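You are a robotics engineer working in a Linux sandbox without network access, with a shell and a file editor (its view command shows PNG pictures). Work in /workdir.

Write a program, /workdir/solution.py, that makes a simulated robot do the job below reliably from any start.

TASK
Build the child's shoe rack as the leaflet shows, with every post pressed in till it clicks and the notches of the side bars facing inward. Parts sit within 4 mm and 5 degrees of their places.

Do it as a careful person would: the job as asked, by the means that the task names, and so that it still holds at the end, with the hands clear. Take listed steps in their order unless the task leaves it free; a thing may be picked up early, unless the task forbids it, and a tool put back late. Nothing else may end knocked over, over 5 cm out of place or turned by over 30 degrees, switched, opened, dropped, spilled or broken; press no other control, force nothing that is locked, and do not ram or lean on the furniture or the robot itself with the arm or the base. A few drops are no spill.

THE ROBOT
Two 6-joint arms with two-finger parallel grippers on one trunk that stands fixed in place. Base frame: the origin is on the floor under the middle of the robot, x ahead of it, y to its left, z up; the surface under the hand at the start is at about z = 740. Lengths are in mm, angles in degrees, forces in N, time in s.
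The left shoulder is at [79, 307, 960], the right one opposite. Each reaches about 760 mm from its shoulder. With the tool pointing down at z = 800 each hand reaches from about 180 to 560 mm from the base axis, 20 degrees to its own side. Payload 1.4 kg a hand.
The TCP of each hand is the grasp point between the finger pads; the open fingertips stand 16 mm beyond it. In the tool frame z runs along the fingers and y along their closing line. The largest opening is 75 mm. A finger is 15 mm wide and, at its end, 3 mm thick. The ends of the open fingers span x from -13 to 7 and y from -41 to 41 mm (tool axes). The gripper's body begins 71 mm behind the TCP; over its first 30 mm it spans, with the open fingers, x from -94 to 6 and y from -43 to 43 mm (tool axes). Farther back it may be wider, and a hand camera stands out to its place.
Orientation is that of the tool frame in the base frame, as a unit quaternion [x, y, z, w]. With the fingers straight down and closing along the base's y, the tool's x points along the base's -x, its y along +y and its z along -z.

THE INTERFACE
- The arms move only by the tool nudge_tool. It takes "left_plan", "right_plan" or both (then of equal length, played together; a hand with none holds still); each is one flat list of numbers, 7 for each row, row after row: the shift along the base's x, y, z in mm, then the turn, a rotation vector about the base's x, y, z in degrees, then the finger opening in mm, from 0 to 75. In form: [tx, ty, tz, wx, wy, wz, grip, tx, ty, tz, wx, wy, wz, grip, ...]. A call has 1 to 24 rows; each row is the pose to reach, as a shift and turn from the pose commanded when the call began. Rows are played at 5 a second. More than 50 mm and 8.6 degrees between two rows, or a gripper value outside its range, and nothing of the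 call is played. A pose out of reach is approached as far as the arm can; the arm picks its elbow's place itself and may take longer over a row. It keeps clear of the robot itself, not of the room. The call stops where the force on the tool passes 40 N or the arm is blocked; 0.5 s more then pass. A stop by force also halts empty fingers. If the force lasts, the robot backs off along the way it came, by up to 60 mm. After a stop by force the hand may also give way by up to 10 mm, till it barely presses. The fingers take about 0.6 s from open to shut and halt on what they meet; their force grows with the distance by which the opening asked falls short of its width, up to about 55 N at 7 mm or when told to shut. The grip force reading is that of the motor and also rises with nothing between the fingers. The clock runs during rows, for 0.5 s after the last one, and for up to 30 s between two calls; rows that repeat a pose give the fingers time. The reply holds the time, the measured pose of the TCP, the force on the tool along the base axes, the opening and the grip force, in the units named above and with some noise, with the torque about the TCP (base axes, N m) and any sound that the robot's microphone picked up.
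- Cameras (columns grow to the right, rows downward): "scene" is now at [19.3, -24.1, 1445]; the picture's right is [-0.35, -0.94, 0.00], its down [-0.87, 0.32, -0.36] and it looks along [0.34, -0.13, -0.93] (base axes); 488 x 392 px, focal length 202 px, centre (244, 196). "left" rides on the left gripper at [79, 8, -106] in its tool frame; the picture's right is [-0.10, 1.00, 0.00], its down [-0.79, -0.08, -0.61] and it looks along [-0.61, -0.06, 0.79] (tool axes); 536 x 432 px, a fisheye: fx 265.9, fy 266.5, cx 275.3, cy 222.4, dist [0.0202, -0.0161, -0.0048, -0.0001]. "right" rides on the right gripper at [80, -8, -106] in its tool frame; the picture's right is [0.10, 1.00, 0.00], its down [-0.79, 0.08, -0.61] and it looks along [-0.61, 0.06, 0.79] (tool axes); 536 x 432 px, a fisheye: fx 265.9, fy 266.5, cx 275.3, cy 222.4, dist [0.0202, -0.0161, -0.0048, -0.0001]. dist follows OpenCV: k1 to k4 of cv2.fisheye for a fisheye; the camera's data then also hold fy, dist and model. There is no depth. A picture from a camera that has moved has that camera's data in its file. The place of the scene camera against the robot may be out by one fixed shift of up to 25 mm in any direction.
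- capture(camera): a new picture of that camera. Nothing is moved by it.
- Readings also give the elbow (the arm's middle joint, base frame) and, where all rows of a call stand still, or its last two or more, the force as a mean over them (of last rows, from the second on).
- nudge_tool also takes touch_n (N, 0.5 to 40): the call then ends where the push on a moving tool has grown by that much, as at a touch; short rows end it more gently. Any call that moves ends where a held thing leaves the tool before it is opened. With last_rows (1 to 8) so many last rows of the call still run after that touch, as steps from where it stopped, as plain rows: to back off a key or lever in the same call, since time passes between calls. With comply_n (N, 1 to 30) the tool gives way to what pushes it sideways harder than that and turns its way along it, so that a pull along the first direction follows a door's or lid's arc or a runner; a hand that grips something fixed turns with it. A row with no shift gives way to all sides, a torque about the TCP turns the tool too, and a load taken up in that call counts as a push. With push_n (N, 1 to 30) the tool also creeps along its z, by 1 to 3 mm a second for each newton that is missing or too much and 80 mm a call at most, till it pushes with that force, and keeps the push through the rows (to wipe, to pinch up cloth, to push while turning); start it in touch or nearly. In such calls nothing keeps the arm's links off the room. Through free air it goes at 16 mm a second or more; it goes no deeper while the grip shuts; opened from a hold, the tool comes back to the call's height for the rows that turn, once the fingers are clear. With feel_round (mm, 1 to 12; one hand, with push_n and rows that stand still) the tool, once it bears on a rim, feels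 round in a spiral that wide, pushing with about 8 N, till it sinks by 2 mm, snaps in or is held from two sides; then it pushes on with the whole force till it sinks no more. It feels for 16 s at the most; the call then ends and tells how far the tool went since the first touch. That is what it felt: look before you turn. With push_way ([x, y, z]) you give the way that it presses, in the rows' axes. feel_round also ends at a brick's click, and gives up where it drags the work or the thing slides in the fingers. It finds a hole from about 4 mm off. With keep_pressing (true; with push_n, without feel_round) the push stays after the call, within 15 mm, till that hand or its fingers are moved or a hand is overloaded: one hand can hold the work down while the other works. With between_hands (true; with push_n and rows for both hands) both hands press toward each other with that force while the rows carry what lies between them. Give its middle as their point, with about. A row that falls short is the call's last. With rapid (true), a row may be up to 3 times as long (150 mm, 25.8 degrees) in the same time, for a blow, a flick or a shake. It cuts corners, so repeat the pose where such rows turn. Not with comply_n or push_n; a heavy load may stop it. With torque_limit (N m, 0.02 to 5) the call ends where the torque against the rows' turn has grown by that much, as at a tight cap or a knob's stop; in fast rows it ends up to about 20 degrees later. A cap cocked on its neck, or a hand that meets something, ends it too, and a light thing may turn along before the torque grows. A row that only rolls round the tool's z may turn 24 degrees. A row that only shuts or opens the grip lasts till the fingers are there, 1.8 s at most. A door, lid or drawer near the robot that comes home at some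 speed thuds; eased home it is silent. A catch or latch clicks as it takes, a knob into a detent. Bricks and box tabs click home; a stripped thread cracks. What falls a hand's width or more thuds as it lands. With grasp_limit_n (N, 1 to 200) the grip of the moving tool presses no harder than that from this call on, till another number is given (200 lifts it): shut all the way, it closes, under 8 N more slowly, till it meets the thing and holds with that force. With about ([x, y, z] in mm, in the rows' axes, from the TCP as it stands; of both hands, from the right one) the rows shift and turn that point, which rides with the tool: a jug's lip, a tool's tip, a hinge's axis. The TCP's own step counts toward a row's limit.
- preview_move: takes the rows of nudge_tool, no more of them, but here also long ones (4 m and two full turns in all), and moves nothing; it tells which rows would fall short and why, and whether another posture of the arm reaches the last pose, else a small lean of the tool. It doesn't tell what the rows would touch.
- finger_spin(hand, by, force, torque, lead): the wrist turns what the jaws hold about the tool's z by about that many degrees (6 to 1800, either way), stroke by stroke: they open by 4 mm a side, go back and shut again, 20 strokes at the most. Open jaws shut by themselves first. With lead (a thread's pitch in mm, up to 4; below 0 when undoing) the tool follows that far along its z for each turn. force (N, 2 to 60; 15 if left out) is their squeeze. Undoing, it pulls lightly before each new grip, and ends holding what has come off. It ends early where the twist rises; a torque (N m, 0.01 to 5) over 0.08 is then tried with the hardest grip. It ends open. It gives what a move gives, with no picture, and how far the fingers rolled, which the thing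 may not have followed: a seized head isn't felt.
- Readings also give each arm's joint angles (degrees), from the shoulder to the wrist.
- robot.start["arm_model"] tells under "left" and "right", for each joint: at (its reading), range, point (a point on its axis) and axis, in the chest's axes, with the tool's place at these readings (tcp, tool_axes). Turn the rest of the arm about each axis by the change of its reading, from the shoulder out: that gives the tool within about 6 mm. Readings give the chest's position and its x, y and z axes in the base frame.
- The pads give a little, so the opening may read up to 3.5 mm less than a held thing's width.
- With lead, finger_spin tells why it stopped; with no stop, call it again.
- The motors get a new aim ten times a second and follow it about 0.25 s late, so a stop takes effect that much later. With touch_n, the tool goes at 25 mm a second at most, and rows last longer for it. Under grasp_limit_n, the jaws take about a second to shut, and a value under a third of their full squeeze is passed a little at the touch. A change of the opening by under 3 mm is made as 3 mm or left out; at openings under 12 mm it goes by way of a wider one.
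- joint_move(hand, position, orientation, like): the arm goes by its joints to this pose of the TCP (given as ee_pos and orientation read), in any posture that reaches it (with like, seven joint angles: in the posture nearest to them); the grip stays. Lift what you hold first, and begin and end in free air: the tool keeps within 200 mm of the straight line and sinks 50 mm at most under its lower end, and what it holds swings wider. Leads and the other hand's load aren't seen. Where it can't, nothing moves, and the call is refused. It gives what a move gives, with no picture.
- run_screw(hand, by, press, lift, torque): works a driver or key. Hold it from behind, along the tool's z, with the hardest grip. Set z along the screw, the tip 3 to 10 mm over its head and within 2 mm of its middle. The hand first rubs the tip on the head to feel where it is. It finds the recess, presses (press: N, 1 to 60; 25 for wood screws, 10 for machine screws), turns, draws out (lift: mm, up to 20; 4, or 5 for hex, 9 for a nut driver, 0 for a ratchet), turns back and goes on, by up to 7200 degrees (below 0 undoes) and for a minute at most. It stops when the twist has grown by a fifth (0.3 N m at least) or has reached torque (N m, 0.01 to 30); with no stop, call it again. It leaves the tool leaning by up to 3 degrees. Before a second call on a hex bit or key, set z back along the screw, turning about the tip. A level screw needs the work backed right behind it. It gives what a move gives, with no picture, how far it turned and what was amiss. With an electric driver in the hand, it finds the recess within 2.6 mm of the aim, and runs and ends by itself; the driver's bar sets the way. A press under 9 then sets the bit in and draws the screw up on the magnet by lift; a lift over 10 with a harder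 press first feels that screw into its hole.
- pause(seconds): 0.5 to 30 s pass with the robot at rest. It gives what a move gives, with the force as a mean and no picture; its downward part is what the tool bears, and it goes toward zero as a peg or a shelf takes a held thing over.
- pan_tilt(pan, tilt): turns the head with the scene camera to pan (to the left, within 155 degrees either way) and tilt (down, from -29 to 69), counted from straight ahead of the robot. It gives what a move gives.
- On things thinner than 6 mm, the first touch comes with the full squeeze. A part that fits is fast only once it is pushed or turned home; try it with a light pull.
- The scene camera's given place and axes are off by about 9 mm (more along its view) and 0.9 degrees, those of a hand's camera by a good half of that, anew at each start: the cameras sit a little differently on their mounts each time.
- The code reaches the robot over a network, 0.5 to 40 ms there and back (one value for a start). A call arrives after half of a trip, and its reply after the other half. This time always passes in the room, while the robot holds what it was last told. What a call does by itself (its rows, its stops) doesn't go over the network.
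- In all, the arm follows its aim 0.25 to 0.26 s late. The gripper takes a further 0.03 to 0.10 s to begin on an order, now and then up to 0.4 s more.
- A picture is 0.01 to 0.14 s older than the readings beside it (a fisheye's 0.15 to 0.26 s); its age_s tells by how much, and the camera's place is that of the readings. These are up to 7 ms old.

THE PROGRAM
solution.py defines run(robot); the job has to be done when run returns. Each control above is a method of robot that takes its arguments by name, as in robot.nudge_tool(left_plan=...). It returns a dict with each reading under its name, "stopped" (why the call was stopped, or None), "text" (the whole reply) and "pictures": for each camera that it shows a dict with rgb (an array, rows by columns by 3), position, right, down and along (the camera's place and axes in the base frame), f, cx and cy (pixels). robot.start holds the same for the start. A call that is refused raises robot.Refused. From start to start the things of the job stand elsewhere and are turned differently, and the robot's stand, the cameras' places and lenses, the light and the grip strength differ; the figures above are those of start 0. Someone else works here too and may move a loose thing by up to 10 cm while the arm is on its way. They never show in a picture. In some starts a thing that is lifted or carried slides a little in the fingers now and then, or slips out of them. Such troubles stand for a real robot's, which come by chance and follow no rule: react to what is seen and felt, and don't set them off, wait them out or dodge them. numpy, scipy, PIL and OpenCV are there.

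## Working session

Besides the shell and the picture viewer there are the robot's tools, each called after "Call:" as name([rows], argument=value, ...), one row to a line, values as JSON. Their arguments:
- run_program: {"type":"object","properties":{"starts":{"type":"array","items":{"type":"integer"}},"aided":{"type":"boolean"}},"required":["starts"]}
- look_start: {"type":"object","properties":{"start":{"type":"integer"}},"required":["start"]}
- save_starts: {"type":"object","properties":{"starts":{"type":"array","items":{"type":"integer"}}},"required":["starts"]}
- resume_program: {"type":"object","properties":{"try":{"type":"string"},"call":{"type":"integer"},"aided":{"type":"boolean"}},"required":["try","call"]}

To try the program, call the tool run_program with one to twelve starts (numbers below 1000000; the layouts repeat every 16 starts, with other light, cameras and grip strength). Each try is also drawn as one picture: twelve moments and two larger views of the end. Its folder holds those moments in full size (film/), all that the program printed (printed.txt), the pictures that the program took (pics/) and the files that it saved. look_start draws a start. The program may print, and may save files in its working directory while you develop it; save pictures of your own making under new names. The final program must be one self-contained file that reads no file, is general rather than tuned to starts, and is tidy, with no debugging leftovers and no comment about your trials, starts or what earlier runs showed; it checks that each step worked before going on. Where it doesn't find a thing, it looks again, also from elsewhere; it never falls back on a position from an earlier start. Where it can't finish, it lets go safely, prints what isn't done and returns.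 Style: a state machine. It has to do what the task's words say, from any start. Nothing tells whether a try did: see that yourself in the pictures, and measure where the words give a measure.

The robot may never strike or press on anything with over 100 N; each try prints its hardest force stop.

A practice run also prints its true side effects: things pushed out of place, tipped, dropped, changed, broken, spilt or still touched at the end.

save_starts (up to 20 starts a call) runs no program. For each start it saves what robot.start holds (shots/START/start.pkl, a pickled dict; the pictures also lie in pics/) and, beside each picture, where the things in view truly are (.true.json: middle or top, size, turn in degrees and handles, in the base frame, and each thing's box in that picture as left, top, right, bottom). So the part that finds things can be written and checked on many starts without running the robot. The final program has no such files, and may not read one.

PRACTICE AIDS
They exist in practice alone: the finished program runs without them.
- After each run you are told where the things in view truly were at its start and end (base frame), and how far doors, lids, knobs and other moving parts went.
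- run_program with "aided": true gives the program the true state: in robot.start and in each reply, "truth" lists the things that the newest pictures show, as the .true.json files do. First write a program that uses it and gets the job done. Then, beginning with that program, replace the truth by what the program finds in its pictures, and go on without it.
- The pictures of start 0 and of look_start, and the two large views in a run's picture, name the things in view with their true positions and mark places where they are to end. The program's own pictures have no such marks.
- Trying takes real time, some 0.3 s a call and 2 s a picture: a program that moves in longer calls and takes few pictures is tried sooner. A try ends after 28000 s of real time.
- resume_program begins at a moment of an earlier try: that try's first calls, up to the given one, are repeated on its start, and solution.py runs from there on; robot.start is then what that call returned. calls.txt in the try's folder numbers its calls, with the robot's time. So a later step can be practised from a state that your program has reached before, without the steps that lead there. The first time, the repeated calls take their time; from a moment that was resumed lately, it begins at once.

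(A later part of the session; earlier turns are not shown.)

```bash
cd /workdir && cat src/c_belief.py src/d_sight.py
```

```text
# ---------------------------------------------------------------- what is believed about the arms and the things

class Thing:
    """One thing of the kit. Its pose is None while it is not found, and counts from the tool while it is held."""

    def __init__(self, kind, slot):
        self.kind, self.slot = kind, slot
        self.pose = self.hand = self.base = None
        self.built = False
        self.side = 0.0
        self.seen = self.misses = 0


class Belief:
    """A Kalman filter over the errors of both arms' joints, the cameras' mounts and the poses of the things.

    A joint truly stands at its reading plus an offset, its play, its sag under the arm's weight and a slow drift.
    """

    PLAY = np.array([0.22, 0.16, 0.1, 0.08, 0.12, 0.1]) * DEG
    SAG = np.array([0, 0.1, 0.1, 0.5, 0.5, 0]) * DEG
    USUAL_TORQUE = np.array([0, 7, 5.5, 0.5, 0, 0])
    DRIFT = np.array([0.12, 0.12, 0.15, 0.15, 0.15, 0.15]) * DEG

    def __init__(self, start):
        self.kin = {hand: Kinematics(start, hand) for hand in HANDS}
        self.joints = {"left": slice(0, 24), "right": slice(24, 48)}
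        self.lenses = {"left": slice(48, 54), "right": slice(54, 60), "scene": slice(60, 66)}
        self.things = [Thing(kind, slice(66 + 6 * i, 72 + 6 * i)) for i, kind in enumerate(KIT)]
        self.shelf = self.things[0]
        self.size = self.things[-1].slot.stop
        self.P = np.zeros((self.size, self.size))
        self.errors = {hand: np.r_[np.zeros(6), self.PLAY, self.SAG, np.zeros(6)] for hand in HANDS}
        self.mounts = dict(MOUNTS, scene=np.eye(4))
        self.q, self.lean, self.opening = {}, {}, {}
        for hand in HANDS:
            deviations = np.r_[np.full(6, 1.8 * DEG), np.full(6, 0.06 * DEG), 0.7 * self.SAG, self.DRIFT]
            self.P[self.joints[hand], self.joints[hand]] = np.diag(deviations ** 2)
            self.P[self.lenses[hand], self.lenses[hand]] = spread([2.5, 2.5, 7], 0.35)

    def of(self, *kinds):
        return [t for t in self.things if t.kind in kinds]

    def known(self):
        return [t for t in self.things if t.pose is not None]

    def held(self, hand):
        return next((t for t in self.things if t.hand == hand), None)

    def group(self, thing):
        """The thing and all that stands in it."""
        return [thing] + [t for t in self.known() if t.base is thing]

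    # The arms.

    def moved(self, hand, q, lean, opening):
        """Takes new joint readings, and the side (-1 to 1) toward which each joint was last driven."""
        if hand in self.q:
            keep = np.exp(-norm(q - self.q[hand]) / (60 * DEG))
            drift = np.arange(self.size)[self.joints[hand]][18:]
            self.errors[hand][18:] *= keep
            self.P[drift] *= keep
            self.P[:, drift] *= keep
            self.P[drift, drift] += (1.02 - keep ** 2) * self.DRIFT ** 2 + (0.04 * DEG * (lean - self.lean[hand])) ** 2
        self.q[hand], self.lean[hand], self.opening[hand] = q, lean, opening

    def jolt(self, hand):
        """The arm is bent by a touch, or springs back from one."""
        drift = np.arange(self.size)[self.joints[hand]][18:]
        self.P[drift, drift] += self.DRIFT ** 2

    def head_at(self, T):
        slot = self.lenses["scene"]
        self.mounts["scene"], self.P[slot], self.P[:, slot] = T, 0, 0
        self.P[slot, slot] = spread(16, 0.7)

    def error_terms(self, hand, q, lean):
        sag = self.kin[hand].weight_torque(q) - self.USUAL_TORQUE
        return np.hstack([np.eye(6), np.diag(-lean), np.diag(sag), np.eye(6)])

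    def joint_error(self, hand, q, lean):
        return self.error_terms(hand, q, lean) @ self.errors[hand]

    def angles(self, hand):
        return self.q[hand] + self.joint_error(hand, self.q[hand], self.lean[hand])

    def tool(self, hand):
        return self.kin[hand].forward(self.angles(hand))

    def arm(self, hand):
        return arm_balls(self.kin[hand], self.angles(hand), self.opening[hand])[0]

    # Poses, and how they move (as twists in the base frame) with the filter's state.

    def camera(self, name):
        return self.tool(name) @ self.mounts[name] if name in HANDS else self.mounts[name]

    def where(self, thing):
        return self.tool(thing.hand) @ thing.pose if thing.hand else thing.pose

    def hand_moves(self, hand):
        moves = np.zeros((6, self.size))
        if hand in HANDS:
            terms = self.error_terms(hand, self.q[hand], self.lean[hand])
            moves[:, self.joints[hand]] = self.kin[hand].jacobian(self.angles(hand), np.zeros(3)) @ terms
        return moves

    def camera_moves(self, name):
        moves = self.hand_moves(name)
        moves[:, self.lenses[name]] = adjoint(self.camera(name))
        return moves

    def thing_moves(self, thing):
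        moves = self.hand_moves(thing.hand)
        moves[:, thing.slot] = adjoint(self.where(thing))
        return moves

    def doubt(self, thing, moves):
        """Covariance of the thing's pose, in its own axes, against something that moves as given."""
        A = adjoint(inv(self.where(thing))) @ (self.thing_moves(thing) - moves)
        return A @ self.P @ A.T

    # Measurements.

    def observe(self, residual, information, slope):
        """Weighs in a cost r' H r / 2 + slope' r; residual() gives the twist r and its derivative by the state."""
        total = np.zeros(self.size)
        for _ in range(3):
            r, A = residual()
            PA = self.P @ A.T
            gain = PA @ np.linalg.inv(np.eye(6) + information @ A @ PA)
            step = -gain @ (information @ (r - A @ total) + slope) - total
            total += step
            for hand in HANDS:
                self.errors[hand] += step[self.joints[hand]]
            for name, slot in self.lenses.items():
                self.mounts[name] = self.mounts[name] @ twist(step[slot])
            for thing in self.known():
                thing.pose = thing.pose @ twist(step[thing.slot])
            if np.abs(A @ step)[:3].max() < 1.5 and np.abs(A @ step)[3:].max() < 0.5 * DEG:
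                break
        self.P -= gain @ information @ PA.T
        self.P = (self.P + self.P.T) / 2

    def observe_thing(self, name, thing, fit):
        def residual():
            T = self.where(thing)
            moves = self.thing_moves(thing) - self.camera_moves(name)
            return local(self.camera(name) @ fit.pose, T), adjoint(inv(T)) @ moves
        self.observe(residual, fit.information, fit.slope)

    def observe_mount(self, hand, mount, information, slope):
        self.observe(lambda: (local(mount, self.mounts[hand]), np.eye(self.size)[self.lenses[hand]]), information, slope)

    # Things that are moved.

    def derive(self, thing, A, noise):
        """From now on the thing's error is A times the state, plus noise."""
        rows = A @ self.P
        self.P[thing.slot], self.P[:, thing.slot] = rows, rows.T
        self.P[thing.slot, thing.slot] = rows @ A.T + noise

    def put(self, thing, T, noise, base=None):
        """Sets a thing, with all that stands in it, down at T: by itself or fixed to a base."""
        riders = [(rider, inv(thing.pose) @ rider.pose) for rider in self.group(thing)[1:]]
        thing.pose, thing.hand, thing.base, thing.misses = T, None, base, 0
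        moves = self.thing_moves(base) if base else np.zeros((6, self.size))
        self.derive(thing, adjoint(inv(T)) @ moves, noise)
        for rider, seat in riders:
            self.put(rider, T @ seat, SEATED, thing)

    def loosen(self, thing, frame, covariance):
        """The thing, with all that stands in it, may have moved by a twist in the axes of the frame."""
        A = np.zeros((self.size, 6))
        for member in self.group(thing):
            A[member.slot] = adjoint(inv(self.where(member)) @ frame)
        self.P += A @ covariance @ A.T

    def hand_to(self, thing, hand):
        """The thing stays where it is, and rides with the hand (or, for None, with nothing) from now on."""
        T = self.where(thing)
        self.derive(thing, adjoint(inv(T)) @ (self.thing_moves(thing) - self.hand_moves(hand)), 0)
        thing.pose, thing.hand, thing.base = inv(self.tool(hand)) @ T if hand else T, hand, None

    def clamp(self, thing):
        """The jaws have centred the held thing and laid it against their faces."""
        R, y = thing.pose[:3, :3], np.array([0, 1.0, 0])
        if thing.kind.round:
            T = aligned(R[:, 2], unit(R[:, 2] * [1, 0, 1])) @ thing.pose
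        else:
            face = R[:, 0] if abs(R[1, 0]) > abs(R[1, 2]) else R[:, 2]
            T = aligned(face, np.sign(face[1]) * y) @ thing.pose
        thing.pose = shifted(T, -y * apply(T, thing.kind.shape.ball[:3])[1])
        A = adjoint(thing.pose)
        free = np.linalg.solve(A, np.diag([1, 0, 1, 0, 1, 0]) @ A)
        noise = carried(spread([1, 0.25, 1], [0.3, 1.5, 0.3]), np.eye(4), thing.pose)
        self.derive(thing, free @ np.eye(self.size)[thing.slot], noise)

    def turn_round(self, thing):
        """A bar's notches are on its other side."""
        thing.pose = thing.pose @ turn("z", 180)
        self.derive(thing, adjoint(turn("z", 180)) @ np.eye(self.size)[thing.slot], 0)

    def lose(self, thing):
        thing.pose = thing.hand = thing.base = None
        thing.built, thing.side, thing.misses = False, 0.0, 0
# ---------------------------------------------------------------- pictures

def stand_out(rgb, colour):
    """A number for each pixel that is high on things of the colour and low round them.

    Silver may be lighter or darker than what is behind it, so for it all three channels are kept.
    """
    r, g, b = rgb[..., 0], rgb[..., 1], rgb[..., 2]
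    if colour == "teal":
        return 0.9 * np.log(np.maximum(g - r, 0) + 25)
    if colour == "orange":
        return 0.9 * np.log(np.maximum(r - g, 0) + 25)
    if colour == "wood":
        return 0.7 * np.log(np.maximum(r - b, 0) + 30) + 0.3 * np.log(g + 20)
    if colour == "bright":
        return np.log(np.minimum(r, 0.5 * (r + b)) + 20)
    if colour == "silver":
        return 0.6 * np.log(rgb + 20)
    return -1.4 * np.log(np.maximum(np.maximum(r, g), b) + 20)


def sample(image, uv):
    flat = uv.astype(np.float32).reshape(len(uv), -1, 2)
    values = cv2.remap(image, flat[..., 0], flat[..., 1], cv2.INTER_LINEAR, borderMode=cv2.BORDER_REPLICATE)
    return values.reshape(uv.shape[:-1] + image.shape[2:])


class View:
    """One picture with its lens. Points are given in the camera's axes."""

    def __init__(self, name, picture):
        self.name, self.rgb = name, picture["rgb"].astype(np.float32)
        self.focal = np.array([picture["f"], picture.get("fy", picture["f"])])
        self.centre = np.array([picture["cx"], picture["cy"]]) - 0.5
        self.bend = np.r_[picture["dist"][::-1], 1] if picture.get("model") == "fisheye" else None
        axes = np.array([picture["right"], picture["down"], picture["along"]]).T
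        self.given = pose(Rotation.from_matrix(axes).as_matrix(), picture["position"])
        self.open = np.zeros(self.rgb.shape[:2], np.uint8)
        self.open[5:-5, 5:-5] = 1
        self.signals = {}

    def pixels(self, P):
        if self.bend is None:
            return P[..., :2] / np.maximum(P[..., 2:], 1e-3) * self.focal + self.centre
        radius = norm(P[..., :2]) + 1e-9
        angle = np.arctan2(radius, P[..., 2])
        bent = angle * np.polyval(self.bend, np.minimum(angle ** 2, 1.6))
        return P[..., :2] * (bent / radius)[..., None] * self.focal + self.centre

    def cover(self, mask, points, grow):
        """Clears the mask where the hull of the points is seen."""
        hull = cv2.convexHull(np.clip(self.pixels(points), -2000, 2000).astype(np.int32))
        cv2.fillConvexPoly(mask, hull, 0)
        cv2.polylines(mask, [hull], True, 0, 2 * grow)

    def cover_hand(self, mount, opening):
        """Leaves out the rim of the fisheye and what the camera's own gripper hides."""
        rows, columns = np.indices(self.open.shape)
        self.open[(np.hypot(columns - self.centre[0], rows - self.centre[1]) > 262) | (rows > self.centre[1] + 72)] = 0
        for side, (a, b) in itertools.product((-1, 1), zip(FINGER, FINGER[1:])):
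            corners = [(x, side * (opening / 2 + y), z) for z, thickness, _, back in (a, b)
                       for x in (back, FINGER_FRONT) for y in (0, thickness)]
            self.cover(self.open, apply(inv(mount), corners), 5)

    def shows(self, P, mask=None):
        mask = self.open if mask is None else mask
        uv = np.clip(self.pixels(P) + 0.5, 0, np.array(mask.shape[::-1]) - 1).astype(int)
        return mask[uv[..., 1], uv[..., 0]] > 0

    def signal(self, colour):
        if colour not in self.signals:
            self.signals[colour] = cv2.GaussianBlur(stand_out(self.rgb, colour), (0, 0), 1.0)
        return self.signals[colour]

    def contrast(self, uv, normal, colour, depth):
        """How well the picture bears out an outline at these pixels; the thing reaches the given depth inward."""
        inside, outside = (sample(self.signal(colour), uv + k * normal) for k in (-2.5, 2.5))
        if colour != "silver":
            return np.clip(inside - outside, -0.1, 0.5)
        deep, beyond = (sample(self.signal(colour), uv + k * normal) for k in (-depth, 5.5))
        return sum(k * np.minimum(norm(x - outside), 0.4) for k, x in ((0.6, inside), (0.6, deep), (-0.6, beyond)))

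    def linearise(self, X, points, out):
        """For outline points of a thing at X: pixels, outward normals, and how the pixels move with its twist."""
        P, R = apply(X, points), X[:3, :3]
        uv = self.pixels(P)
        shift = np.stack([(self.pixels(P + 0.01 * axis) - uv) / 0.01 for axis in R.T], -1)
        moves = np.concatenate([shift, np.cross(points[:, None], shift)], -1)
        along = (shift @ np.cross(out, points - inv(X)[:3, 3])[..., None])[..., 0]
        normal = unit(along[:, ::-1] * [1, -1])
        normal *= np.sign(np.sum(normal * (shift @ out[..., None])[..., 0], 1))[:, None]
        return uv, normal, moves

    def edges(self, uv, normal, colour, reach):
        """How far out along each normal the colour ends, and whether it does so within reach."""
        def profile(offsets):
            line = uv[:, None] + offsets[..., None] * normal[:, None]
            return sum(sample(self.rgb, line + k * normal[:, None, ::-1] * [1, -1]) for k in (-1, 0, 1)) / 3
        steps = np.arange(-reach.max() - 3, reach.max() + 6, 0.5)
        fall = -2 * gaussian_filter1d(stand_out(profile(steps[None]), colour), 1.6, axis=1, order=1)
        unrest_beyond = 0
        if colour == "silver":
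            fall = 0.5 * np.tanh(4 * norm(fall))
            unrest_beyond = np.minimum(sum(np.roll(fall, -k, 1) for k in range(5, 11)) / 6, 0.25)
        peak = (fall >= maximum_filter(fall, (1, 3))) & (np.abs(steps) <= reach[:, None]) & (fall > 0.08)
        merit = np.minimum(fall, 0.25) * np.exp(-0.5 * (steps / reach[:, None]) ** 2) + 0.2 * fall - 0.8 * unrest_beyond
< truncated lines 313-452 >
...spread([0.8, 0.8, 0.5], 1 / (np.ptp(points[:, 2]) + 1) / DEG) if soft else spread(0.15, 0.3 / kind.length / DEG)
        floor *= max(1, norm(apply(X, points).mean(0)) / view.focal[0]) ** 2
        blunt = np.linalg.inv(np.eye(6) + information @ floor)
        share = np.mean(found & (np.abs(residual) < 1.2 + soft))
        return Fit(X, blunt @ information, -blunt @ J[:, :6].T @ (weight * residual), share, len(J))

    def follow(self, view, thing):
        """Refines a known thing's pose, and counts whether it was seen or missed.

        A hand sees its own rail, and the ends of its own post, too poorly.
        """
        belief, own = self.belief, thing.hand == view.name
        if thing.kind is RAIL and own:
            return None
        X = inv(belief.camera(view.name)) @ belief.where(thing)
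        doubt = belief.doubt(thing, belief.camera_moves(view.name))
        fit = self.fit(view, thing.kind, X, doubt, self.surroundings(view.name, [thing]), not own)
        if fit and fit.share > self.least_share(thing):
            belief.observe_thing(view.name, thing, fit)
            thing.seen, thing.misses = thing.seen + 1, 0
            if thing.kind in BARS and not thing.built and abs(thing.side) < 2:
                self.tell_side(view, thing, fit.pose)
        elif fit and fit.count > (90 if thing.kind is SHELF else 25) and (fit.share < 0.35 or thing.misses):
            thing.misses += 1
        return fit

    @staticmethod
    def least_share(thing):
        """How much of its outline a thing has to show. A shelf that is off by one slat still shows over half of it."""
        return max(0.5, 0.78 - 0.02 * thing.misses) if thing.kind is SHELF and thing.misses else 0.5

    def follow_all(self, view, things):
        """Follows the things, the largest in the picture first, since they steady the camera's pose for the rest."""
        back = inv(self.belief.camera(view.name))

        def prominence(thing):
            balls = moved_balls(back @ self.belief.where(thing), thing.kind.balls)
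            return np.sum(view.shows(balls[:, :3]) * np.sqrt(balls[:, 3]) / norm(balls[:, :3])) * (1 - 0.7 * thing.kind.round)
        return {thing: self.follow(view, thing) for thing in sorted(things, key=prominence, reverse=True)}

    def tell_side(self, view, bar, X):
        """Weighs on which side a bar's notches are, by which way round its faces explain the shading better."""
        grid = np.stack(np.meshgrid(np.arange(-8, 8.1, 1), np.arange(-52, 52.1, 1.3), [32.5]), -1).reshape(-1, 3)
        P = apply(X, grid)
        P = P[view.shows(P)]
        P = P[self.unhidden(P, P, None, *self.surroundings(view.name, [bar]))]
        if len(P) < 500:
            return
        shade, left_over = np.log(sample(view.rgb, view.pixels(P)[None])[0].max(1) + 20), []
        for T in (X, X @ turn("z", 180)):
            eye, rays = inv(T)[:3, 3], unit(P) @ T[:3, :3]
            hit = eye + rays * np.minimum(bar.kind.shape.cast(eye, rays), 1e4)[:, None]
            face = np.select([norm(hit) > 200, hit[:, 2] > 33.6, np.abs(hit[:, 0]) > 9.1, np.abs(hit[:, 2] - 19) < 0.1,
                              np.abs(hit[:, 0] + 6) < 0.1], range(5), 5)
            means = np.bincount(face, shade) / np.maximum(np.bincount(face), 1)
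            left_over.append(np.mean((shade - means[face]) ** 2))
        bar.side += np.log(left_over[1] / left_over[0]) * len(P) / len(grid)
        if bar.side < 0:
            bar.side = -bar.side
            self.belief.turn_round(bar)

    def from_above(self, view, height, xs, ys):
        """Pixels of a level grid over the table, and its points in the camera's axes."""
        grid = np.stack(np.meshgrid(xs, ys, [TABLE + height], indexing="ij"), -1)[:, :, 0]
        P = apply(inv(self.belief.camera(view.name)), grid)
        return view.pixels(P), P

    def bare(self, view, thing):
        """Mask of the pixels that no other thing and no arm accounts for."""
        mask, (things, arms) = view.open.copy(), self.surroundings(view.name, self.belief.group(thing))
        for kind, X in things:
            points = apply(X, kind.shape.points)
            if view.shows(points).any():
                view.cover(mask, points, 2)
        for x, y, z, r in arms[arms[:, 2] > arms[:, 3]]:
            view.cover(mask, apply(aligned(UP, unit([x, y, z])), RING * r) + [x, y, z], 1)
        return mask

    def candidates(self, view, thing, depths):
        """Places and headings on the table at which a blob of the thing's colour and size lies, the clearest first."""
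        kind = thing.kind
        cell = 2.5 if kind.round else 4.0
        xs, ys = np.arange(*depths, cell), np.arange(-700, 700, cell)
        uv, P = self.from_above(view, 12 if kind.round else 24, xs, ys)
        usable = view.shows(P, self.bare(view, thing)) & (norm(P) < (1100 if view.name == "scene" else 520))
        if usable.sum() < 500:
            return []
        values = sample(view.signal("bright" if kind is RAIL else kind.colour), uv)
        values = np.clip(values - np.median(values[usable]), -0.2, 0.8) * usable.astype(np.float32)
        offsets = np.arange(-int(kind.shape.ball[3] / cell) - 6, 1) * cell
        offsets = np.stack(np.meshgrid(*[np.r_[offsets, -offsets[-2::-1]]] * 2, indexing="ij"), -1)
        headings, responses = np.arange(0, 180, 2 if kind is RAIL else 5), []
        for angle in headings:
            plan = offsets @ turn("z", angle)[:2, :2]
            beyond = np.min([(np.abs(plan - box[:2]) - box[2:]).max(2) for box in kind.footprint], 0)
            inner, ring = (beyond < 0) * 1.0, (np.abs(beyond - 9) < 5) * 1.0
            responses.append(cv2.filter2D(values, -1, inner / inner.sum() - ring / ring.sum(), borderType=cv2.BORDER_CONSTANT))
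        best, which = np.max(responses, 0), np.argmax(responses, 0)
        peaks = np.argwhere((best == maximum_filter(best, int(44 / cell))) & (best > 0.17))
        return [(xs[i], ys[j], headings[which[i, j]]) for i, j in sorted(peaks, key=lambda p: -best[tuple(p)])[:8]]

    def locate(self, view, thing, x, y, angle):
        """The best fit of the thing, lying in any of its ways, near a place on the table: score, fit and resting pose."""
        belief, kind, fits = self.belief, thing.kind, []
        back, frame = inv(belief.camera(view.name)), at(x, y, TABLE) @ turn("z", angle)
        others, arms = self.surroundings(view.name, belief.group(thing))
        riders = [(rider.kind, back @ frame @ inv(thing.pose) @ rider.pose) for rider in belief.group(thing)[1:]]
        surroundings = others + riders, arms
        for rest in kind.rests:
            A = adjoint(inv(frame @ rest)) @ belief.camera_moves(view.name)
            doubt = np.linalg.inv(np.linalg.inv(A @ belief.P @ A.T) + np.linalg.inv(spread(4, 1)))
            doubt += carried(self.lying_doubt(kind, 10), frame, frame @ rest)
            fit = self.fit(view, kind, back @ frame @ rest, doubt, surroundings)
            if fit and kind is RAIL:
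                X = self.slide(view, fit.pose)
                fit = None if X is None else self.fit(view, kind, X, spread(1.5, 0.3), surroundings)
            if fit and fit.count > 30 and view.shows(apply(fit.pose, kind.ends)).all():
                fits.append((fit.share - 0.08 * (rest is not kind.rests[0]), fit, frame, rest))
            if fits and fits[0][0] > 0.85:
                break
        return max(fits, key=lambda f: f[0], default=(0,))

    @staticmethod
    def slide(view, X):
        """Moves a rail along itself to where the bright line in the picture ends; None if that has no clear end."""
        z, length = np.arange(-300, 301), int(RAIL.length)
        lines = apply(X, z[:, None, None] * UP + np.outer([0, -10, 10], unit(np.cross(UP, inv(X)[:3, 3]))))
        values, shown = sample(view.signal("bright"), view.pixels(lines)), view.shows(lines[:, 0])
        ridge = (np.clip(values[:, 0] - values[:, 1:].mean(1), 0, 0.4) - 0.15) * shown
        rise = 8 * gaussian_filter1d(values[:, 0], 2.5, order=1) * shown
        ends = np.clip([rise[:-length], -rise[length:]], 0, 0.6)
        best = np.argmax(np.convolve(ridge, np.ones(length + 1), "valid") / 20 + ends.sum(0))
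        return X @ at(0, 0, z[best] + length / 2) if ends[:, best].max() > 0.3 else None

    @staticmethod
    def lying_doubt(kind, mm):
        height = 2 if kind.round else 0.2
        return spread([mm, mm, height], [0.1, 0.08 * height + 0.1, min(8, 0.8 * mm / kind.length / DEG)])

    def discover(self, view, depths):
        """Looks, between two values of x, for the things that have no pose or have twice not been found at it."""
        belief = self.belief
        for kind in [SHELF] if view.name == "scene" else [SHELF, *BARS, BLOCK, HOLDER, POST, RAIL]:
            store = next((t for t in belief.of(*STORES) if STORES[t.kind][0] is kind), None)
            if store and store.pose is None:
                continue
            if store:
                self.restock(view, store)
            missing = [t for t in belief.of(kind) if t.pose is None
                       or (t.misses > 1 and not (t.base or t.hand or kind in STORES))]
            if not missing:
                continue
            finds = [self.locate(view, missing[0], *place) for place in self.candidates(view, missing[0], depths)]
            least = 0.65 if kind.width else self.least_share(missing[0])
            for _, fit, frame, rest in sorted((f for f in finds if f[0] > least), key=lambda f: -f[0]):
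                if not missing or self.taken(missing[0], belief.camera(view.name) @ fit.pose):
                    continue
                thing = missing[0]
                belief.put(thing, frame @ rest, carried(self.lying_doubt(kind, 40), frame, frame @ rest))
                belief.observe_thing(view.name, thing, fit)
                thing.side = 0.0
                if kind not in STORES or self.stock(view, thing):
                    self.follow_all(view, belief.group(missing.pop(0)))

    def shows_in(self, view, part, T):
        """The share of a part's outline that the picture shows at T; None if too little would be in view."""
        X = inv(self.belief.camera(view.name)) @ T
        fit = self.fit(view, part.kind, X, spread(1, 0.3), self.surroundings(view.name, [part]))
        return fit.share if fit and fit.count > 20 else None

    def stock(self, view, store):
        """Fills the post block or the rail holder; where the picture doesn't show the parts, it was something else."""
        belief, (kind, slots, doubt) = self.belief, STORES[store.kind]
        for part, slot in zip(belief.of(kind), slots):
            belief.put(part, store.pose @ slot, doubt, store)
        shares = [share for part in belief.of(kind) if (share := self.shows_in(view, part, part.pose)) is not None]
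        if len(shares) < 4 or np.median(shares) < 0.6:
            for thing in belief.group(store):
                belief.lose(thing)
        return store.pose is not None

    def restock(self, view, store):
        """Looks for missing posts or rails in the free places of their store."""
        kind, slots, doubt = STORES[store.kind]
        for T in store.pose @ np.array(slots):
            part = next((t for t in self.belief.of(kind) if t.pose is None), None)
            if part and not self.taken(part, T, store) and (self.shows_in(view, part, T) or 0) > 0.8:
                self.belief.put(part, T, doubt, store)

    def taken(self, thing, T, but=None):
        """Whether another thing already fills the place."""
        points = apply(T, thing.kind.balls[:, :3])
        return any(np.mean(t.kind.solid.distance(apply(inv(self.belief.where(t)), points)) < 4) > 0.15
                   for t in self.belief.known() if t is not but and t not in self.belief.group(thing))

    def back_of_table(self, view):
        """Where the window begins, and how far to the left the leaflet goes that leans against it."""
        def step(lines, places):
            profile = np.ma.median(lines, 0)
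            rise = gaussian_filter1d(profile.filled(profile.min()), 2.0, order=1)
            return places[np.argmax(rise >= 0.6 * rise.max()) + 2]
        x, y = self.belief.shelf.pose[:2, 3]
        xs, ys = np.arange(x + 110, x + 340, 2.5), np.arange(y - 330, y + 600, 2.5)
        uv, P = self.from_above(view, 0, xs, ys)
        mask, back = np.ones_like(view.open), inv(self.belief.camera(view.name))
        for thing in self.belief.known():
            view.cover(mask, apply(back @ thing.pose, thing.kind.shape.points), 1)
        light = np.ma.masked_array(sample(view.signal("bright"), uv), ~view.shows(P, mask))
        window = step(light[:, ys > y + 150].T, xs)
        strip = light[(xs > window - LEAFLET_LEAN) & (xs < window - 15)]
        return np.array([window, step(strip[:, ys < y + 130][:, ::-1], ys[ys < y + 130][::-1])])

    def find_fingers(self, hand, views):
        """Measures how the camera sits on its hand from the open fingers, which stay put in all its pictures."""
        view, edges = views[0], finger_edges()
        images = [cv2.GaussianBlur(np.sqrt(v.rgb + 10), (0, 0), 0.8) for v in views]
        slopes = [(cv2.Sobel(image, -1, 1, 0) / 8, cv2.Sobel(image, -1, 0, 1) / 8) for image in images]

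        def strength(uv, normal, used):
            return np.mean([np.minimum(norm(sample(dx, uv) * normal[..., :1] + sample(dy, uv) * normal[..., 1:]), 0.8)
                            for dx, dy in used], 0)
        points, tangents = edges.reshape(-1, 3), np.gradient(edges, axis=1).reshape(-1, 3)
        start = inv(MOUNTS[hand])
        out = unit(np.cross(tangents, points - MOUNTS[hand][:3, 3]))
        normal = view.linearise(start, points, out)[1]
        shifts = np.array(list(itertools.product(np.arange(-9, 9.1, 0.9), np.arange(-9, 9.1, 0.9), range(-20, 21, 2))))
        uv = view.pixels(apply(start, points[::3]) + shifts[:, None])
        X = shifted(start, shifts[np.minimum(strength(uv, normal[::3], slopes[:3]), 0.45).mean(1).argmax()])
        for reach in (3, 2.5, 2, 1.5, 1.5):
            uv, normal, moves = view.linearise(X, points, out)
            steps = np.arange(-reach, reach + 0.01, 0.125)
            profile = strength(uv[:, None] + steps[:, None] * normal[:, None], normal[:, None], slopes)
            offset = steps[profile.argmax(1)]
            weight = (np.abs(offset) < reach) * (profile.max(1) > 0.2) / (1 + (3 * offset / reach) ** 2)
            J = (normal[:, None] @ moves)[:, 0] @ adjoint(inv(X))
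            H, prior = J.T @ (weight[:, None] * J), np.linalg.inv(spread(10, 0.35))
            x = np.linalg.solve(H + prior, J.T @ (weight * offset) + prior @ local(inv(start), inv(X)))
            X = twist(x) @ X
        if weight.mean() > 0.3:
            blunt = np.linalg.inv(np.eye(6) + H @ spread([0.2, 0.2, 0.5], 0.1))
            self.belief.observe_mount(hand, inv(X), blunt @ H, blunt @ J.T @ (weight * (offset - J @ x)))
        return weight.mean() > 0.3
```

```bash
cd /workdir && sed -n 100,255p src/d_sight.py
```

```text
        fall = -2 * gaussian_filter1d(stand_out(profile(steps[None]), colour), 1.6, axis=1, order=1)
        unrest_beyond = 0
        if colour == "silver":
            fall = 0.5 * np.tanh(4 * norm(fall))
            unrest_beyond = np.minimum(sum(np.roll(fall, -k, 1) for k in range(5, 11)) / 6, 0.25)
        peak = (fall >= maximum_filter(fall, (1, 3))) & (np.abs(steps) <= reach[:, None]) & (fall > 0.08)
        merit = np.minimum(fall, 0.25) * np.exp(-0.5 * (steps / reach[:, None]) ** 2) + 0.2 * fall - 0.8 * unrest_beyond
        best = np.argmax(np.where(peak, merit, -9), 1)
        offset = steps[best]
        near = profile(offset[:, None] + np.arange(-2, 2.1, 0.5))
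        step = near[:, :1] - near[:, -1:]
        inside = np.sum((near - near[:, -1:]) * step, 2) / (np.sum(step ** 2, 2) + 1e-3)
        return offset + np.clip(np.clip(inside, -0.2, 1.2).sum(1) / 2 - 2.25, -1, 1), peak.any(1)

    def rod_end(self, X, rim, colour, reach):
        """How far along its z a rod's end is from this rim; NaN if it isn't clear within so many pixels.

        Whatever the rod mirrors, it looks alike all along; so the first sharp change on the way out is its end.
        """
        way, bevel = np.sign(rim[0, 2]) * UP, BEVEL * (colour == "silver")
        mm = 1 / norm(np.diff(self.pixels(apply(X, [rim[0], rim[0] + way])), axis=0))[0]
        steps = np.arange(-reach - 10, reach + 3, 0.25)
        lines = apply(X, rim[:, None] + (mm * steps[:, None] - bevel) * way)
        change = gaussian_filter1d(stand_out(sample(self.rgb, self.pixels(lines)), colour), 3, axis=1, order=1)
        change = np.mean(np.tanh(16 * (norm(change) if colour == "silver" else -change)), 0)
        sharp = (change >= maximum_filter(change, 9)) & (change > max(0.2, 0.5 * change.max()))
        first = steps[np.argmax(sharp)]
        clear = sharp.any() and abs(first) <= reach and mm < 2 and self.shows(lines).mean() > 0.9
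        return first * mm * way[2] if clear else np.nan


class Fit:
    """A thing's pose in a camera's axes, what the picture tells about it, and the share of its outline that was met."""

    def __init__(self, X, information, slope, share, count):
        self.pose, self.information, self.slope, self.share, self.count = X, information, slope, share, count


class Sight:
    """Lays the outlines of the things over the edges in a picture, and finds things that are not known."""

    def __init__(self, belief):
        self.belief = belief
        self.random = np.random.default_rng(0)

    def view(self, name, picture):
        view = View(name, picture)
        if name in HANDS:
            view.cover_hand(self.belief.mounts[name], self.belief.opening[name])
        else:
            self.belief.head_at(view.given)
        return view

    def surroundings(self, name, but=(), camera=None):
        """The arms and the things that may stand in the way, in the camera's axes."""
        back = inv(self.belief.camera(name) if camera is None else camera)
        things = [(t.kind, back @ self.belief.where(t)) for t in self.belief.known() if t not in but]
        arms = np.vstack([self.belief.arm(hand) for hand in HANDS if hand != name])
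        return things, moved_balls(back, arms) + [0, 0, 0, 3]

    @staticmethod
    def unhidden(points, beside, colour, things, arms):
        """Which points are in plain view, with nothing of like colour behind the points beside them."""
        rays, far = unit(np.vstack([points, beside])), np.tile(norm(points), 2)
        outer = np.arange(len(rays)) >= len(points)
        depth = cast_balls(arms, np.zeros(3), rays).min(1)
        bad = (depth < far) | (outer & np.isfinite(depth) & (colour == "black"))
        for kind, X in things:
            eye, turned_rays = inv(X)[:3, 3], rays @ X[:3, :3]
            near = np.flatnonzero(np.isfinite(cast_balls(kind.shape.ball[None] + [0, 0, 0, 4], eye, turned_rays)))
            if len(near):
                depth = kind.shape.cast(eye, turned_rays[near])
                alike = np.isfinite(depth) & (kind.colour == colour)
                if colour == "black":
                    alike |= kind.shape.shows_hole(eye, turned_rays[near])
                bad[near] |= (depth < far[near] - 0.5) | (outer[near] & alike)
        return ~bad.reshape(2, -1).any(0)

    def outline(self, view, kind, X, surroundings):
        points, out = kind.shape.outline(inv(X)[:3, 3], view.focal[0])
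        P = apply(X, points)
        pixel = out @ X[:3, :3].T * norm(P)[:, None] / view.focal[0]
        keep = np.flatnonzero(view.shows(P))
        keep = keep[self.unhidden((P - pixel)[keep], (P + 3 * pixel)[keep], kind.colour, *surroundings)]
        return points[keep], out[keep]

    def search(self, view, kind, X, doubt, points, out):
        """Tries poses within the doubt for the best contrast across the outline."""
        every = max(1, len(points) // 100)
        uv, normal, moves = view.linearise(X, points[::every], out[::every])
        root = np.linalg.cholesky(doubt)
        _, sizes, ways = np.linalg.svd((normal[:, None] @ moves)[:, 0] @ root / np.sqrt(len(uv)), full_matrices=False)
        if sizes[0] < 1.2:
            return X
        depth, best = kind.breadth / 2 * view.focal[0] / norm(apply(X, points[::every]))[:, None], np.zeros(6)
        for width in (2.8 * (sizes > 0.8), np.minimum(1, 2.5 / sizes) * (sizes > 0.8)):
            count = int(np.clip(np.prod(np.maximum(1, width * sizes)), 40, 12000))
            tries = best + width * np.vstack([np.zeros(6), self.random.uniform(-1, 1, (count, 6))])
            there = uv + (tries @ ways @ root.T @ moves.reshape(-1, 6).T).reshape(len(tries), -1, 2)
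            contrast = view.contrast(there, normal, kind.colour, depth)
            best = tries[np.argmax(contrast.mean(1) - 0.002 * np.sum(tries ** 2, 1))]
        return X @ twist(root @ ways.T @ best)

    def fit(self, view, kind, start, doubt, surroundings, ends=True):
        """The pose near start at which the outline meets the picture's edges; None if too little of it is in view.

        A seventh unknown is how much wider the thing looks than it is. The glint along the top of a rail is passed over.
        A rod's ends are sought apart from its sides, but for a post's end whose face mirrors the light into the camera.
        """
        doubt = doubt + spread(0.05, 0.02)
        points, out = self.outline(view, kind, start, surroundings)
        if len(points) < 12:
            return None
        X = self.search(view, kind, start, doubt, points, out)
        soft = kind is RAIL
        prior = np.zeros((7, 7))
        prior[:6, :6], prior[6, 6] = np.linalg.inv(doubt), 3
        H = None
        for _ in range(3):
            points, out = self.outline(view, kind, X, surroundings)
            if len(points) < 12:
                return None
            uv, normal, moves = view.linearise(X, points, out)
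            rim = kind.round & (np.abs(points[:, 2]) >= kind.length / 2)
            trust = 4 * min(1, 80 / len(uv)) * ~np.where(rim, not ends, soft & (out @ (view.given @ X)[2, :3] > 0.6))
            rim &= soft | (np.sign(points[:, 2]) * inv(X)[2, 3] < kind.length / 2)
            if soft:
                moves = view.linearise(X, points * UP, out)[2]
            J = np.c_[(normal[:, None] @ moves)[:, 0], ~rim]
            unsure = np.linalg.inv(prior + (J.T @ J / len(J) if H is None else H / 20))
            reach = np.clip(1.5 + soft + 1.5 * np.sqrt(np.sum(J @ unsure * J, 1)), 2, 18)
            offset, found = view.edges(uv, normal, kind.colour, reach)
            for end in (rim & (points[:, 2] < 0), rim & (points[:, 2] > 0)):
                if end.any():
                    leeway = 2 + 3 * np.sqrt(np.mean(np.sum(J[end, :6] @ doubt * J[end, :6], 1)))
                    shift = view.rod_end(X, points[end], kind.colour, min(leeway, 25)) if end.sum() > 2 else np.nan
                    offset[end], found[end], reach[end] = np.nan_to_num(shift) * J[end, 2], np.isfinite(shift), 3 * leeway
            x, away = np.zeros(7), np.r_[local(start, X), 0]
            for scale in (2, 1, 0.5, 0, 0):
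                residual = offset - J @ x
                weight = found * trust / (1 + (residual / (0.7 + soft + scale * reach / 3)) ** 2) ** 2
                H = J.T @ (weight[:, None] * J)
                x = np.linalg.solve(H + prior, J.T @ (weight * offset) - prior @ away)
            X = X @ twist(x[:6])
        residual = offset - J @ x
        information = H[:6, :6] - np.outer(H[6, :6], H[6, :6]) / (H[6, 6] + prior[6, 6])
        floor = spread([0.8, 0.8, 0.5], 1 / (np.ptp(points[:, 2]) + 1) / DEG) if soft else spread(0.15, 0.3 / kind.length / DEG)
        floor *= max(1, norm(apply(X, points).mean(0)) / view.focal[0]) ** 2
        blunt = np.linalg.inv(np.eye(6) + information @ floor)
        share = np.mean(found & (np.abs(residual) < 1.2 + soft))
        return Fit(X, blunt @ information, -blunt @ J[:, :6].T @ (weight * residual), share, len(J))

    def follow(self, view, thing):
        """Refines a known thing's pose, and counts whether it was seen or missed.

        A hand sees its own rail, and the ends of its own post, too poorly.
```

```bash
cd /workdir && cat src/e_room.py src/f_arm.py
```

```text
# ---------------------------------------------------------------- keeping clear

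class Room:
    """What the arms must keep clear of, and ways round it."""

    FAR, ENOUGH = 45.0, 18.0

    def __init__(self, belief):
        self.belief = belief
        self.window, self.leaflet_end = 560.0, 0.0
        self.low = self.high = None
        self.filled, self.gone = (), ()
        self.random = np.random.default_rng(1)

    @contextlib.contextmanager
    def foreseen(self, filled, gone):
        """For a while, some seats count as filled and the loose things of some kinds as gone."""
        self.filled, self.gone = filled, gone
        try:
            yield
        finally:
            self.filled, self.gone = (), ()

    def obstacles(self, ignore):
        things = [t for t in self.belief.known() if not (t in ignore or t.hand or t.kind in self.gone and not t.built)]
        return [(t.kind, t.pose) for t in things] + [(s.kind, self.belief.shelf.pose @ s.pose) for s in self.filled]

    def take_stock(self):
        """Only the part of the table on which the kit lies is taken to be free of other things."""
        points = np.vstack([apply(t.pose, t.kind.shape.points)[:, :2] for t in self.belief.known() if not t.hand]
                           + ([] if self.low is None else [[self.low, self.high]]))
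        self.low, self.high = points.min(0), points.max(0)

    @staticmethod
    def trunk(P):
        """Distance from the robot's mast and from the plate that bears its arms."""
        beyond = np.stack([P[..., 0] - 160, P[..., 2] - 860], -1)
        return np.minimum(norm(np.maximum(beyond, 0)) + np.minimum(beyond.max(-1), 0), norm(P[..., :2]) - 70)

    def walls(self, P):
        """Distance from the table, the window, the leaflet and the robot's trunk."""
        x, y, height = P[..., 0], P[..., 1], P[..., 2] - TABLE
        leaflet = np.maximum(self.window - LEAFLET_LEAN * (1 - height / LEAFLET_HEIGHT) - x, y - self.leaflet_end)
        return np.min([height, self.window - x, leaflet, self.trunk(P)], 0)

    def unknown(self, P):
        """Distance from where other things may stand about."""
        y, height = P[..., 1], P[..., 2] - TABLE
        if self.low is None:
            return height - 135
        beyond = np.maximum(y - self.high[1], self.low[1] - y)
        return np.minimum(np.maximum(28 - beyond, height - 70), np.maximum(150 - beyond, height - 215))

    def distance(self, balls, ignore=()):
        """Distance of each ball from the room and from the things that no hand holds, up to FAR."""
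        flat = balls.reshape(-1, 4)
        centres, radii = flat[:, :3], flat[:, 3]
        unknown = self.unknown(centres) - radii
        gaps = np.minimum(self.walls(centres), np.maximum(unknown, 3 + 0.06 * unknown) + radii)
        low = np.flatnonzero(centres[:, 2] - radii < TABLE + 270 + self.FAR)
        lows, highs = (centres[low] + k * (radii[low, None] + self.FAR) for k in (-1, 1))
        for kind, T in self.obstacles(ignore):
            corners = apply(T, kind.shape.corners)
            near = low[np.all((highs > corners.min(0)) & (lows < corners.max(0)), 1)]
            if len(near):
                gaps[near] = np.minimum(gaps[near], kind.solid.distance(apply(inv(T), centres[near])))
        return np.minimum(gaps - radii, self.FAR).reshape(balls.shape[:-1])

    def body(self, hand, q, opening, load=None):
        """The balls of an arm and of its load, each grown by the room that it is to be given."""
        kin = self.belief.kin[hand]
        balls, room = arm_balls(kin, q, opening)
        balls[..., 3] += room
        if load:
            balls = np.concatenate([moved_balls(kin.forward(q) @ load.pose, load.kind.balls), balls], -2)
        return balls

    def own_gap(self, balls):
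        """How far the hand of an arm's body is from the trunk and from that arm's shoulder."""
        hand = balls[..., :-LINK_BALLS, :]
        return np.minimum(ball_gaps(hand, balls[..., -3:, :]) + 20, np.min(self.trunk(hand[..., :3]) - hand[..., 3], -1))

    def clearance(self, hand, q, opening, load=None, ignore=(), alone=False):
        """The least distance of the arm from anything, for an array of postures."""
        balls = self.body(hand, q, opening, load)
        gaps = self.distance(balls[..., :-UPPER_ARM, :], ignore).min(-1)
        gaps = np.minimum(gaps, self.own_gap(balls))
        if not alone:
            belief, other = self.belief, OTHER[hand]
            load = belief.held(other)
            others = self.body(other, belief.angles(other), belief.opening[other], None if load in ignore else load)
            gaps = np.minimum(gaps, ball_gaps(balls, others))
        return gaps

    def stops(self, kin, ends, count):
        """Postures that a way between two ends may pass: above and about the ends, and high up between them."""
        random, T = self.random, kin.forward(ends)
        back = unit((kin.points[0] - T[:, :3, 3]) * [1, 1, 0])
        rise, pull = random.uniform([10, -0.2], [240, 0.7], (count, 2, 2)).T
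        aside = random.normal(0, 1, (count, 2, 3)) * [1, 1, 0] * random.uniform(0, 90, (count, 2, 1))
        raised = kin.inverse(shifted(np.array([T] * count), rise.T[..., None] * (UP + pull.T[..., None] * back) + aside))
        turned_about = raised + random.normal(0, 1, raised.shape) * random.uniform(0, 25 * DEG, (count, 2, 1))
        hubs = ends[0] + random.uniform(-0.2, 1.2, (2 * count, 6)) * (ends[1] - ends[0]) + random.normal(0, 12 * DEG, (2 * count, 6))
        hubs[:count, 1:3] = random.uniform([-15, 55], [30, 110], (count, 2)) * DEG
        lines = kin.inverse(np.array([shifted(T, d * (UP + k * back)) for d in range(40, 300, 40) for k in (0, 0.5)]))
        stops = np.vstack([lines.reshape(-1, 6), raised.reshape(-1, 6), turned_about.reshape(-1, 6), hubs])
        stops = stops[kin.margin(stops) > 4]
        _, y, z = kin.forward(stops)[:, :3, 3].T
        return stops[(np.abs(y) < 560) & (z < 1330)]

    def route(self, hand, goal, opening):
        """Postures that lead from where the arm is to the goal, clear of everything; None if there are none.

        The shortest way over a net of stops is tested leg by leg, and each leg that is not free is struck out.
        """
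        kin, load = self.belief.kin[hand], self.belief.held(hand)
        ends = np.array([self.belief.angles(hand), goal])
        tight = self.clearance(hand, ends, opening, load)

        def apart(a, b):
            return norm((a[:, None] - b) * [1.5, 1.5, 1, 0.7, 0.7, 0.6]) / DEG + 1e-3

        def free(q, allowance):
            needed = np.minimum((tight + 0.7 * apart(q, ends)).min(1) - 3, self.ENOUGH - allowance)
            return self.clearance(hand, q, opening, load) > needed

        for count, longest, allowance in ((12, 500, 0), (50, 110, 0), (100, 80, 8), (150, 80, 14)):
            stops = self.stops(kin, ends, count)
            stops = np.vstack([ends, stops[free(stops, allowance)]])
            lengths = apart(stops, stops)
            costs, tested = np.where(lengths < longest, lengths + 15, 0), set()
            while len(tested) < 100 + 6 * count:
                before, way = dijkstra(costs, indices=1, return_predecessors=True)[1], [0]
                while way[-1] > 1 or len(way) == 1:
                    way.append(before[way[-1]])
                if way[-1] != 1:
                    break
                for i, j in set(zip(way, way[1:])) - tested:
                    tested |= {(i, j), (j, i)}
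                    if not free(np.linspace(stops[i], stops[j], int(lengths[i, j] / 1.8) + 2), allowance).all():
                        costs[i, j] = costs[j, i] = 0
                        break
                else:
                    return list(stops[way[1:-1]])
        return None
# ---------------------------------------------------------------- driving an arm

class Arm:
    """One soft arm. Each joint stops short of its aim by a band of friction, and each call blurs the aim a little.

    A small Kalman filter keeps track of the aim's error (a twist), the bands' widths and their middles.
    """

    STIFFNESS = np.array([80, 80, 80, 10, 10, 10]) * 1000.0
    FRICTION = np.array([0.3, 0.45, 1.05, 1.3, 1.0, 0.75]) * DEG
    PLAY_TAKEN = np.array([0.15, 0.6, 0.5, 0.6, 0.5, 0.4]) * DEG
    LEAST_RUN = np.array([0.4, 0.8, 0.8, 1, 1, 1]) * DEG
    RUN_UP = 18.0

    def __init__(self, robot, hand, belief, arms):
        self.robot, self.hand, self.belief, self.arms = robot, hand, belief, arms
        self.kin = belief.kin[hand]
        self.friction, self.middle = self.FRICTION.copy(), np.zeros(6)
        self.P = np.diag(np.r_[np.zeros(6), 0.25 * self.FRICTION, 0.12 * self.FRICTION] ** 2)
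        self.sides, self.opening, self.clicks = np.ones(6), WIDE, 0
        self.read(robot.start)
        self.restart()
        belief.moved(hand, self.q, np.zeros(6), self.width)

    def read(self, reply):
        """Takes the joint angles, sharpened by the finer reading of the tool's pose."""
        q = np.array(reply[self.hand + "_joint angles"])[JOINTS] * DEG
        T = pose(Rotation.from_quat(reply[self.hand + "_orientation"]).as_matrix(), reply[self.hand + "_ee_pos"])
        weights = np.array([10, 10, 10, 1000, 1000, 1000.0])
        A = self.kin.jacobian(q, T[:3, 3]) * weights[:, None]
        miss = weights * between(self.kin.forward(q), T)
        self.q = q + np.linalg.solve(A.T @ A + np.eye(6) / (0.03 * DEG) ** 2, A.T @ miss)
        self.width = reply[self.hand + "_grip_width"]

    def take_clicks(self):
        clicks, self.clicks = self.clicks, 0
        return clicks

    def restart(self):
        """After a stop, and at the start, the arm aims at about where it is."""
        self.aim = self.q.copy()
        self.P[:6, :6] += spread(6, 1.5)

    # From the wanted readings to the aims.

    def band(self, q):
        return self.friction + np.eye(6)[1] * 0.085 * DEG * abs(self.kin.weight_torque(q)[1])

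    def bend(self, q, point, force):
        """How far the joints give when the tool exerts a force at a point."""
        return force @ self.kin.jacobian(q, point)[:3] / self.STIFFNESS

    def rest(self, q):
        """The aim that keeps the joints at q in the middle of their bands."""
        load = self.belief.held(self.hand)
        if not load:
            return q + self.middle
        return q + self.middle + self.bend(q, (self.kin.forward(q) @ load.pose)[:3, 3], load.kind.weight * UP)

    def aim_for(self, q, sides):
        return self.rest(q) + sides * self.band(q)

    def reading_for(self, q, sides):
        """The readings at which the joints truly stand at q."""
        if not np.isfinite(q).all():
            raise Trouble("a pose is out of reach")
        return q - self.belief.joint_error(self.hand, q, sides)

    def direction(self, start, end):
        """The side toward which each joint goes; one that hardly moves keeps its side."""
        return np.where(np.abs(end - start) > 0.12 * DEG, np.sign(end - start), self.sides)

    # Playing them.

    def play(self, aims, blur=None):
        """Moves through the aims. With blur, how exactly a joint ends at its band's edge, the filter learns from it."""
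        began, aims = self.q, np.clip(aims, *(self.kin.limits + [0.5 * DEG, -0.5 * DEG]).T)
        rows = [row for start, end in zip([self.aim, *aims], aims) for row in self.steps(start, end)]
        for i in range(0, len(rows), 24):
            self.send(rows[i:i + 24])
        if blur:
            self.learn(began, rows, blur)
        self.belief.moved(self.hand, self.q, self.lean(), self.width)

    def steps(self, start, end):
        """The fewest even steps from one aim to another that a row may take."""
        for count in itertools.count(int(np.abs(end - start).max() / DEG / 7) + 1):
            rows = np.linspace(start, end, count + 1)
            T = self.kin.forward(rows)
            turns = norm(logm(T[1:, :3, :3] @ np.swapaxes(T[:-1, :3, :3], 1, 2)))
            if norm(np.diff(T[:, :3, 3], axis=0)).max() < 40 and turns.max() < 7.5 * DEG:
                return rows[1:]

    def lean(self):
        return np.clip((self.aim - self.rest(self.q)) / self.PLAY_TAKEN, -1, 1)

    def send(self, rows):
        here = self.kin.forward(self.aim)
        plan = [np.r_[between(here, T) / [1, 1, 1, DEG, DEG, DEG], self.opening] for T in self.kin.forward(np.array(rows))]
        plan = {self.hand + "_plan": np.ravel(plan).tolist()}
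        try:
            if np.abs(np.array(rows) - self.aim).max() > 15 * DEG and "short" in self.robot.preview_move(**plan)["text"]:
                raise NoWay("the robot would not follow the way")
            reply = self.robot.nudge_tool(**plan)
        except self.robot.Refused as refusal:
            raise Trouble(f"a move was refused: {refusal}") from refusal
        self.aim = rows[-1]
        self.P[:6, :6] += spread(0.35, 0.08)
        self.heed(reply)

    def wait(self):
        """Both arms go on creeping for a moment after a move, and a picture is older than its readings."""
        self.heed(self.robot.pause(seconds=0.5))

    def heed(self, reply):
        self.clicks += sum(len(re.findall("snap|click", line)) for line in reply["text"].splitlines() if "heard" in line)
        for arm in self.arms.values():
            arm.read(reply)
            if reply["stopped"] and arm is not self:
                arm.restart()
            self.belief.moved(arm.hand, arm.q, self.belief.lean[arm.hand], arm.width)
        if reply["stopped"] or "out of reach" in reply["text"]:
            self.restart()
            raise Trouble(reply["stopped"] or "a move fell short")

    def learn(self, q, rows, blur):
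        """Compares how far the joints lag behind their aim with what was expected."""
        band, offset, run = self.band(self.q), self.rest(self.q) - self.q, np.zeros(6)
        for aim in rows:
            step = np.clip(q, aim - offset - band, aim - offset + band) - q
            q, run = q + step, np.where(step * run < 0, 0, run) + step
        lag = self.aim - offset - self.q
        driven = (np.abs(run) > 0.25 * DEG) & ((self.aim - offset - q) * np.sign(run) > 0.9 * band)
        sides = np.where(driven, np.sign(run), np.sign(lag) * (np.abs(lag) > band))
        surprise = np.where(sides != 0, lag - sides * band, 0)
        T = self.kin.forward(self.q)
        J = self.kin.jacobian(self.q, T[:3, 3])
        J = np.linalg.inv(np.vstack([J[:3], T[:3, :3].T @ J[3:]]))
        if np.abs(surprise).max() > 1.5 * DEG:
            self.P[:6, :6] += spread(15, 4)
        H = np.hstack([-J, np.diag(sides), np.eye(6)])
        noise = J @ spread(0.45, 0.05) @ J.T + np.diag(np.where(sides != 0, blur * self.FRICTION, 10 * DEG) ** 2)
        gain = self.P @ H.T @ np.linalg.inv(H @ self.P @ H.T + noise)
        step = gain @ surprise
        self.P -= gain @ H @ self.P
        self.P[6:, 6:] += np.diag(np.tile(0.015 * self.FRICTION, 2) ** 2)
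        self.aim = self.aim + J @ step[:6]
        self.friction, self.middle = self.friction + step[6:12], self.middle + step[12:]

    # Kinds of move.

    def leg(self, start, goal):
        """Aims for a quick move from one true posture to another."""
        self.sides = self.direction(start, goal)
        first, last = (self.aim_for(self.reading_for(q, self.sides), self.sides) for q in (start, goal))
        return [first + 0.1 * (last - first), last, last]

    def legs(self, postures):
        postures = [self.belief.angles(self.hand), *postures]
        return [aim for start, goal in zip(postures, postures[1:]) for aim in self.leg(start, goal)]

    def travel(self, postures):
        aims = self.legs(postures)
        self.play(aims + aims[-1:], 0.3)

    def settle(self, T, way, vias=()):
        """Comes to rest exactly at T: each joint makes its last run from a known side, as for going on along the way."""
        goal, before = self.kin.inverse(np.array([T, shifted(T, -self.RUN_UP * way)]))
        sides = self.direction(before, goal)
        lead = sides * np.maximum(np.abs(np.nan_to_num(goal - before)), self.LEAST_RUN)
        end = self.reading_for(goal, sides)
        aims = self.legs([*vias, goal - lead])[:-2]
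        aims += [self.aim_for(end - lead, self.sides)] * 2
        self.sides = sides
        self.play(aims + [self.aim_for(end - k * lead, sides) for k in (2 / 3, 1 / 3, 0, 0, 0)], 0.08)

    def glide(self, T, way, length, step=8.0, blur=None):
        """Goes in a straight line along the way, for the given length, to T."""
        left = np.linspace(length, 0, int(length / step) + 2)
        postures = self.kin.inverse(np.array([shifted(T, -d * way) for d in left]))
        sides = self.sides = self.direction(postures[0], postures[-1])
        aims = []
        for q in postures[1:]:
            q = self.reading_for(q, sides)
            aims.append(np.where((q - self.q) * sides > 0.03 * DEG, self.aim_for(q, sides), self.aim_for(self.q, 0.6 * sides)))
        self.play(aims + aims[-1:], blur)

    def withdraw(self, way, length):
        """Backs off in a straight line, as far as the arm reaches; once more if it has stayed well short."""
        start, lengths = self.belief.tool(self.hand), np.linspace(0, length, 7)
        reached = self.kin.margin(self.kin.inverse(np.array([shifted(start, d * way) for d in lengths])), 9) > 0
        length = lengths[np.cumprod(reached).sum() - 1] * reached[0]
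        for _ in range(2):
            left = length - between(start, self.belief.tool(self.hand))[:3] @ way
            if left > 10:
                self.glide(shifted(start, length * way), way, left, 12, 0.3)

    def shove(self, T):
        """Makes for T, and leans on whatever holds the hand back."""
        first, last, _ = self.legs([self.kin.inverse(T)])
        self.play([*np.linspace(first, last, 4), last])

    def press(self, q, point, force):
        """Pushes straight down at a point, from the readings q at which the push is nil."""
        bend, band = self.bend(q, point, -force * UP), self.band(q)
        aim = q + self.middle + bend + np.clip(2 * bend / band, -1, 1) * band
        self.play([self.aim + k * (aim - self.aim) for k in (0.25, 0.5, 0.75, 1, 1, 1)])

    def relax(self, q):
        aim = q + self.middle
        self.play([self.aim + k * (aim - self.aim) for k in (1 / 3, 2 / 3, 1, 1)])

    def grip(self, opening):
        self.opening = opening
        self.play([self.aim] * 2)
        if self.width < opening - 6:
            self.play([self.aim] * 4)
```

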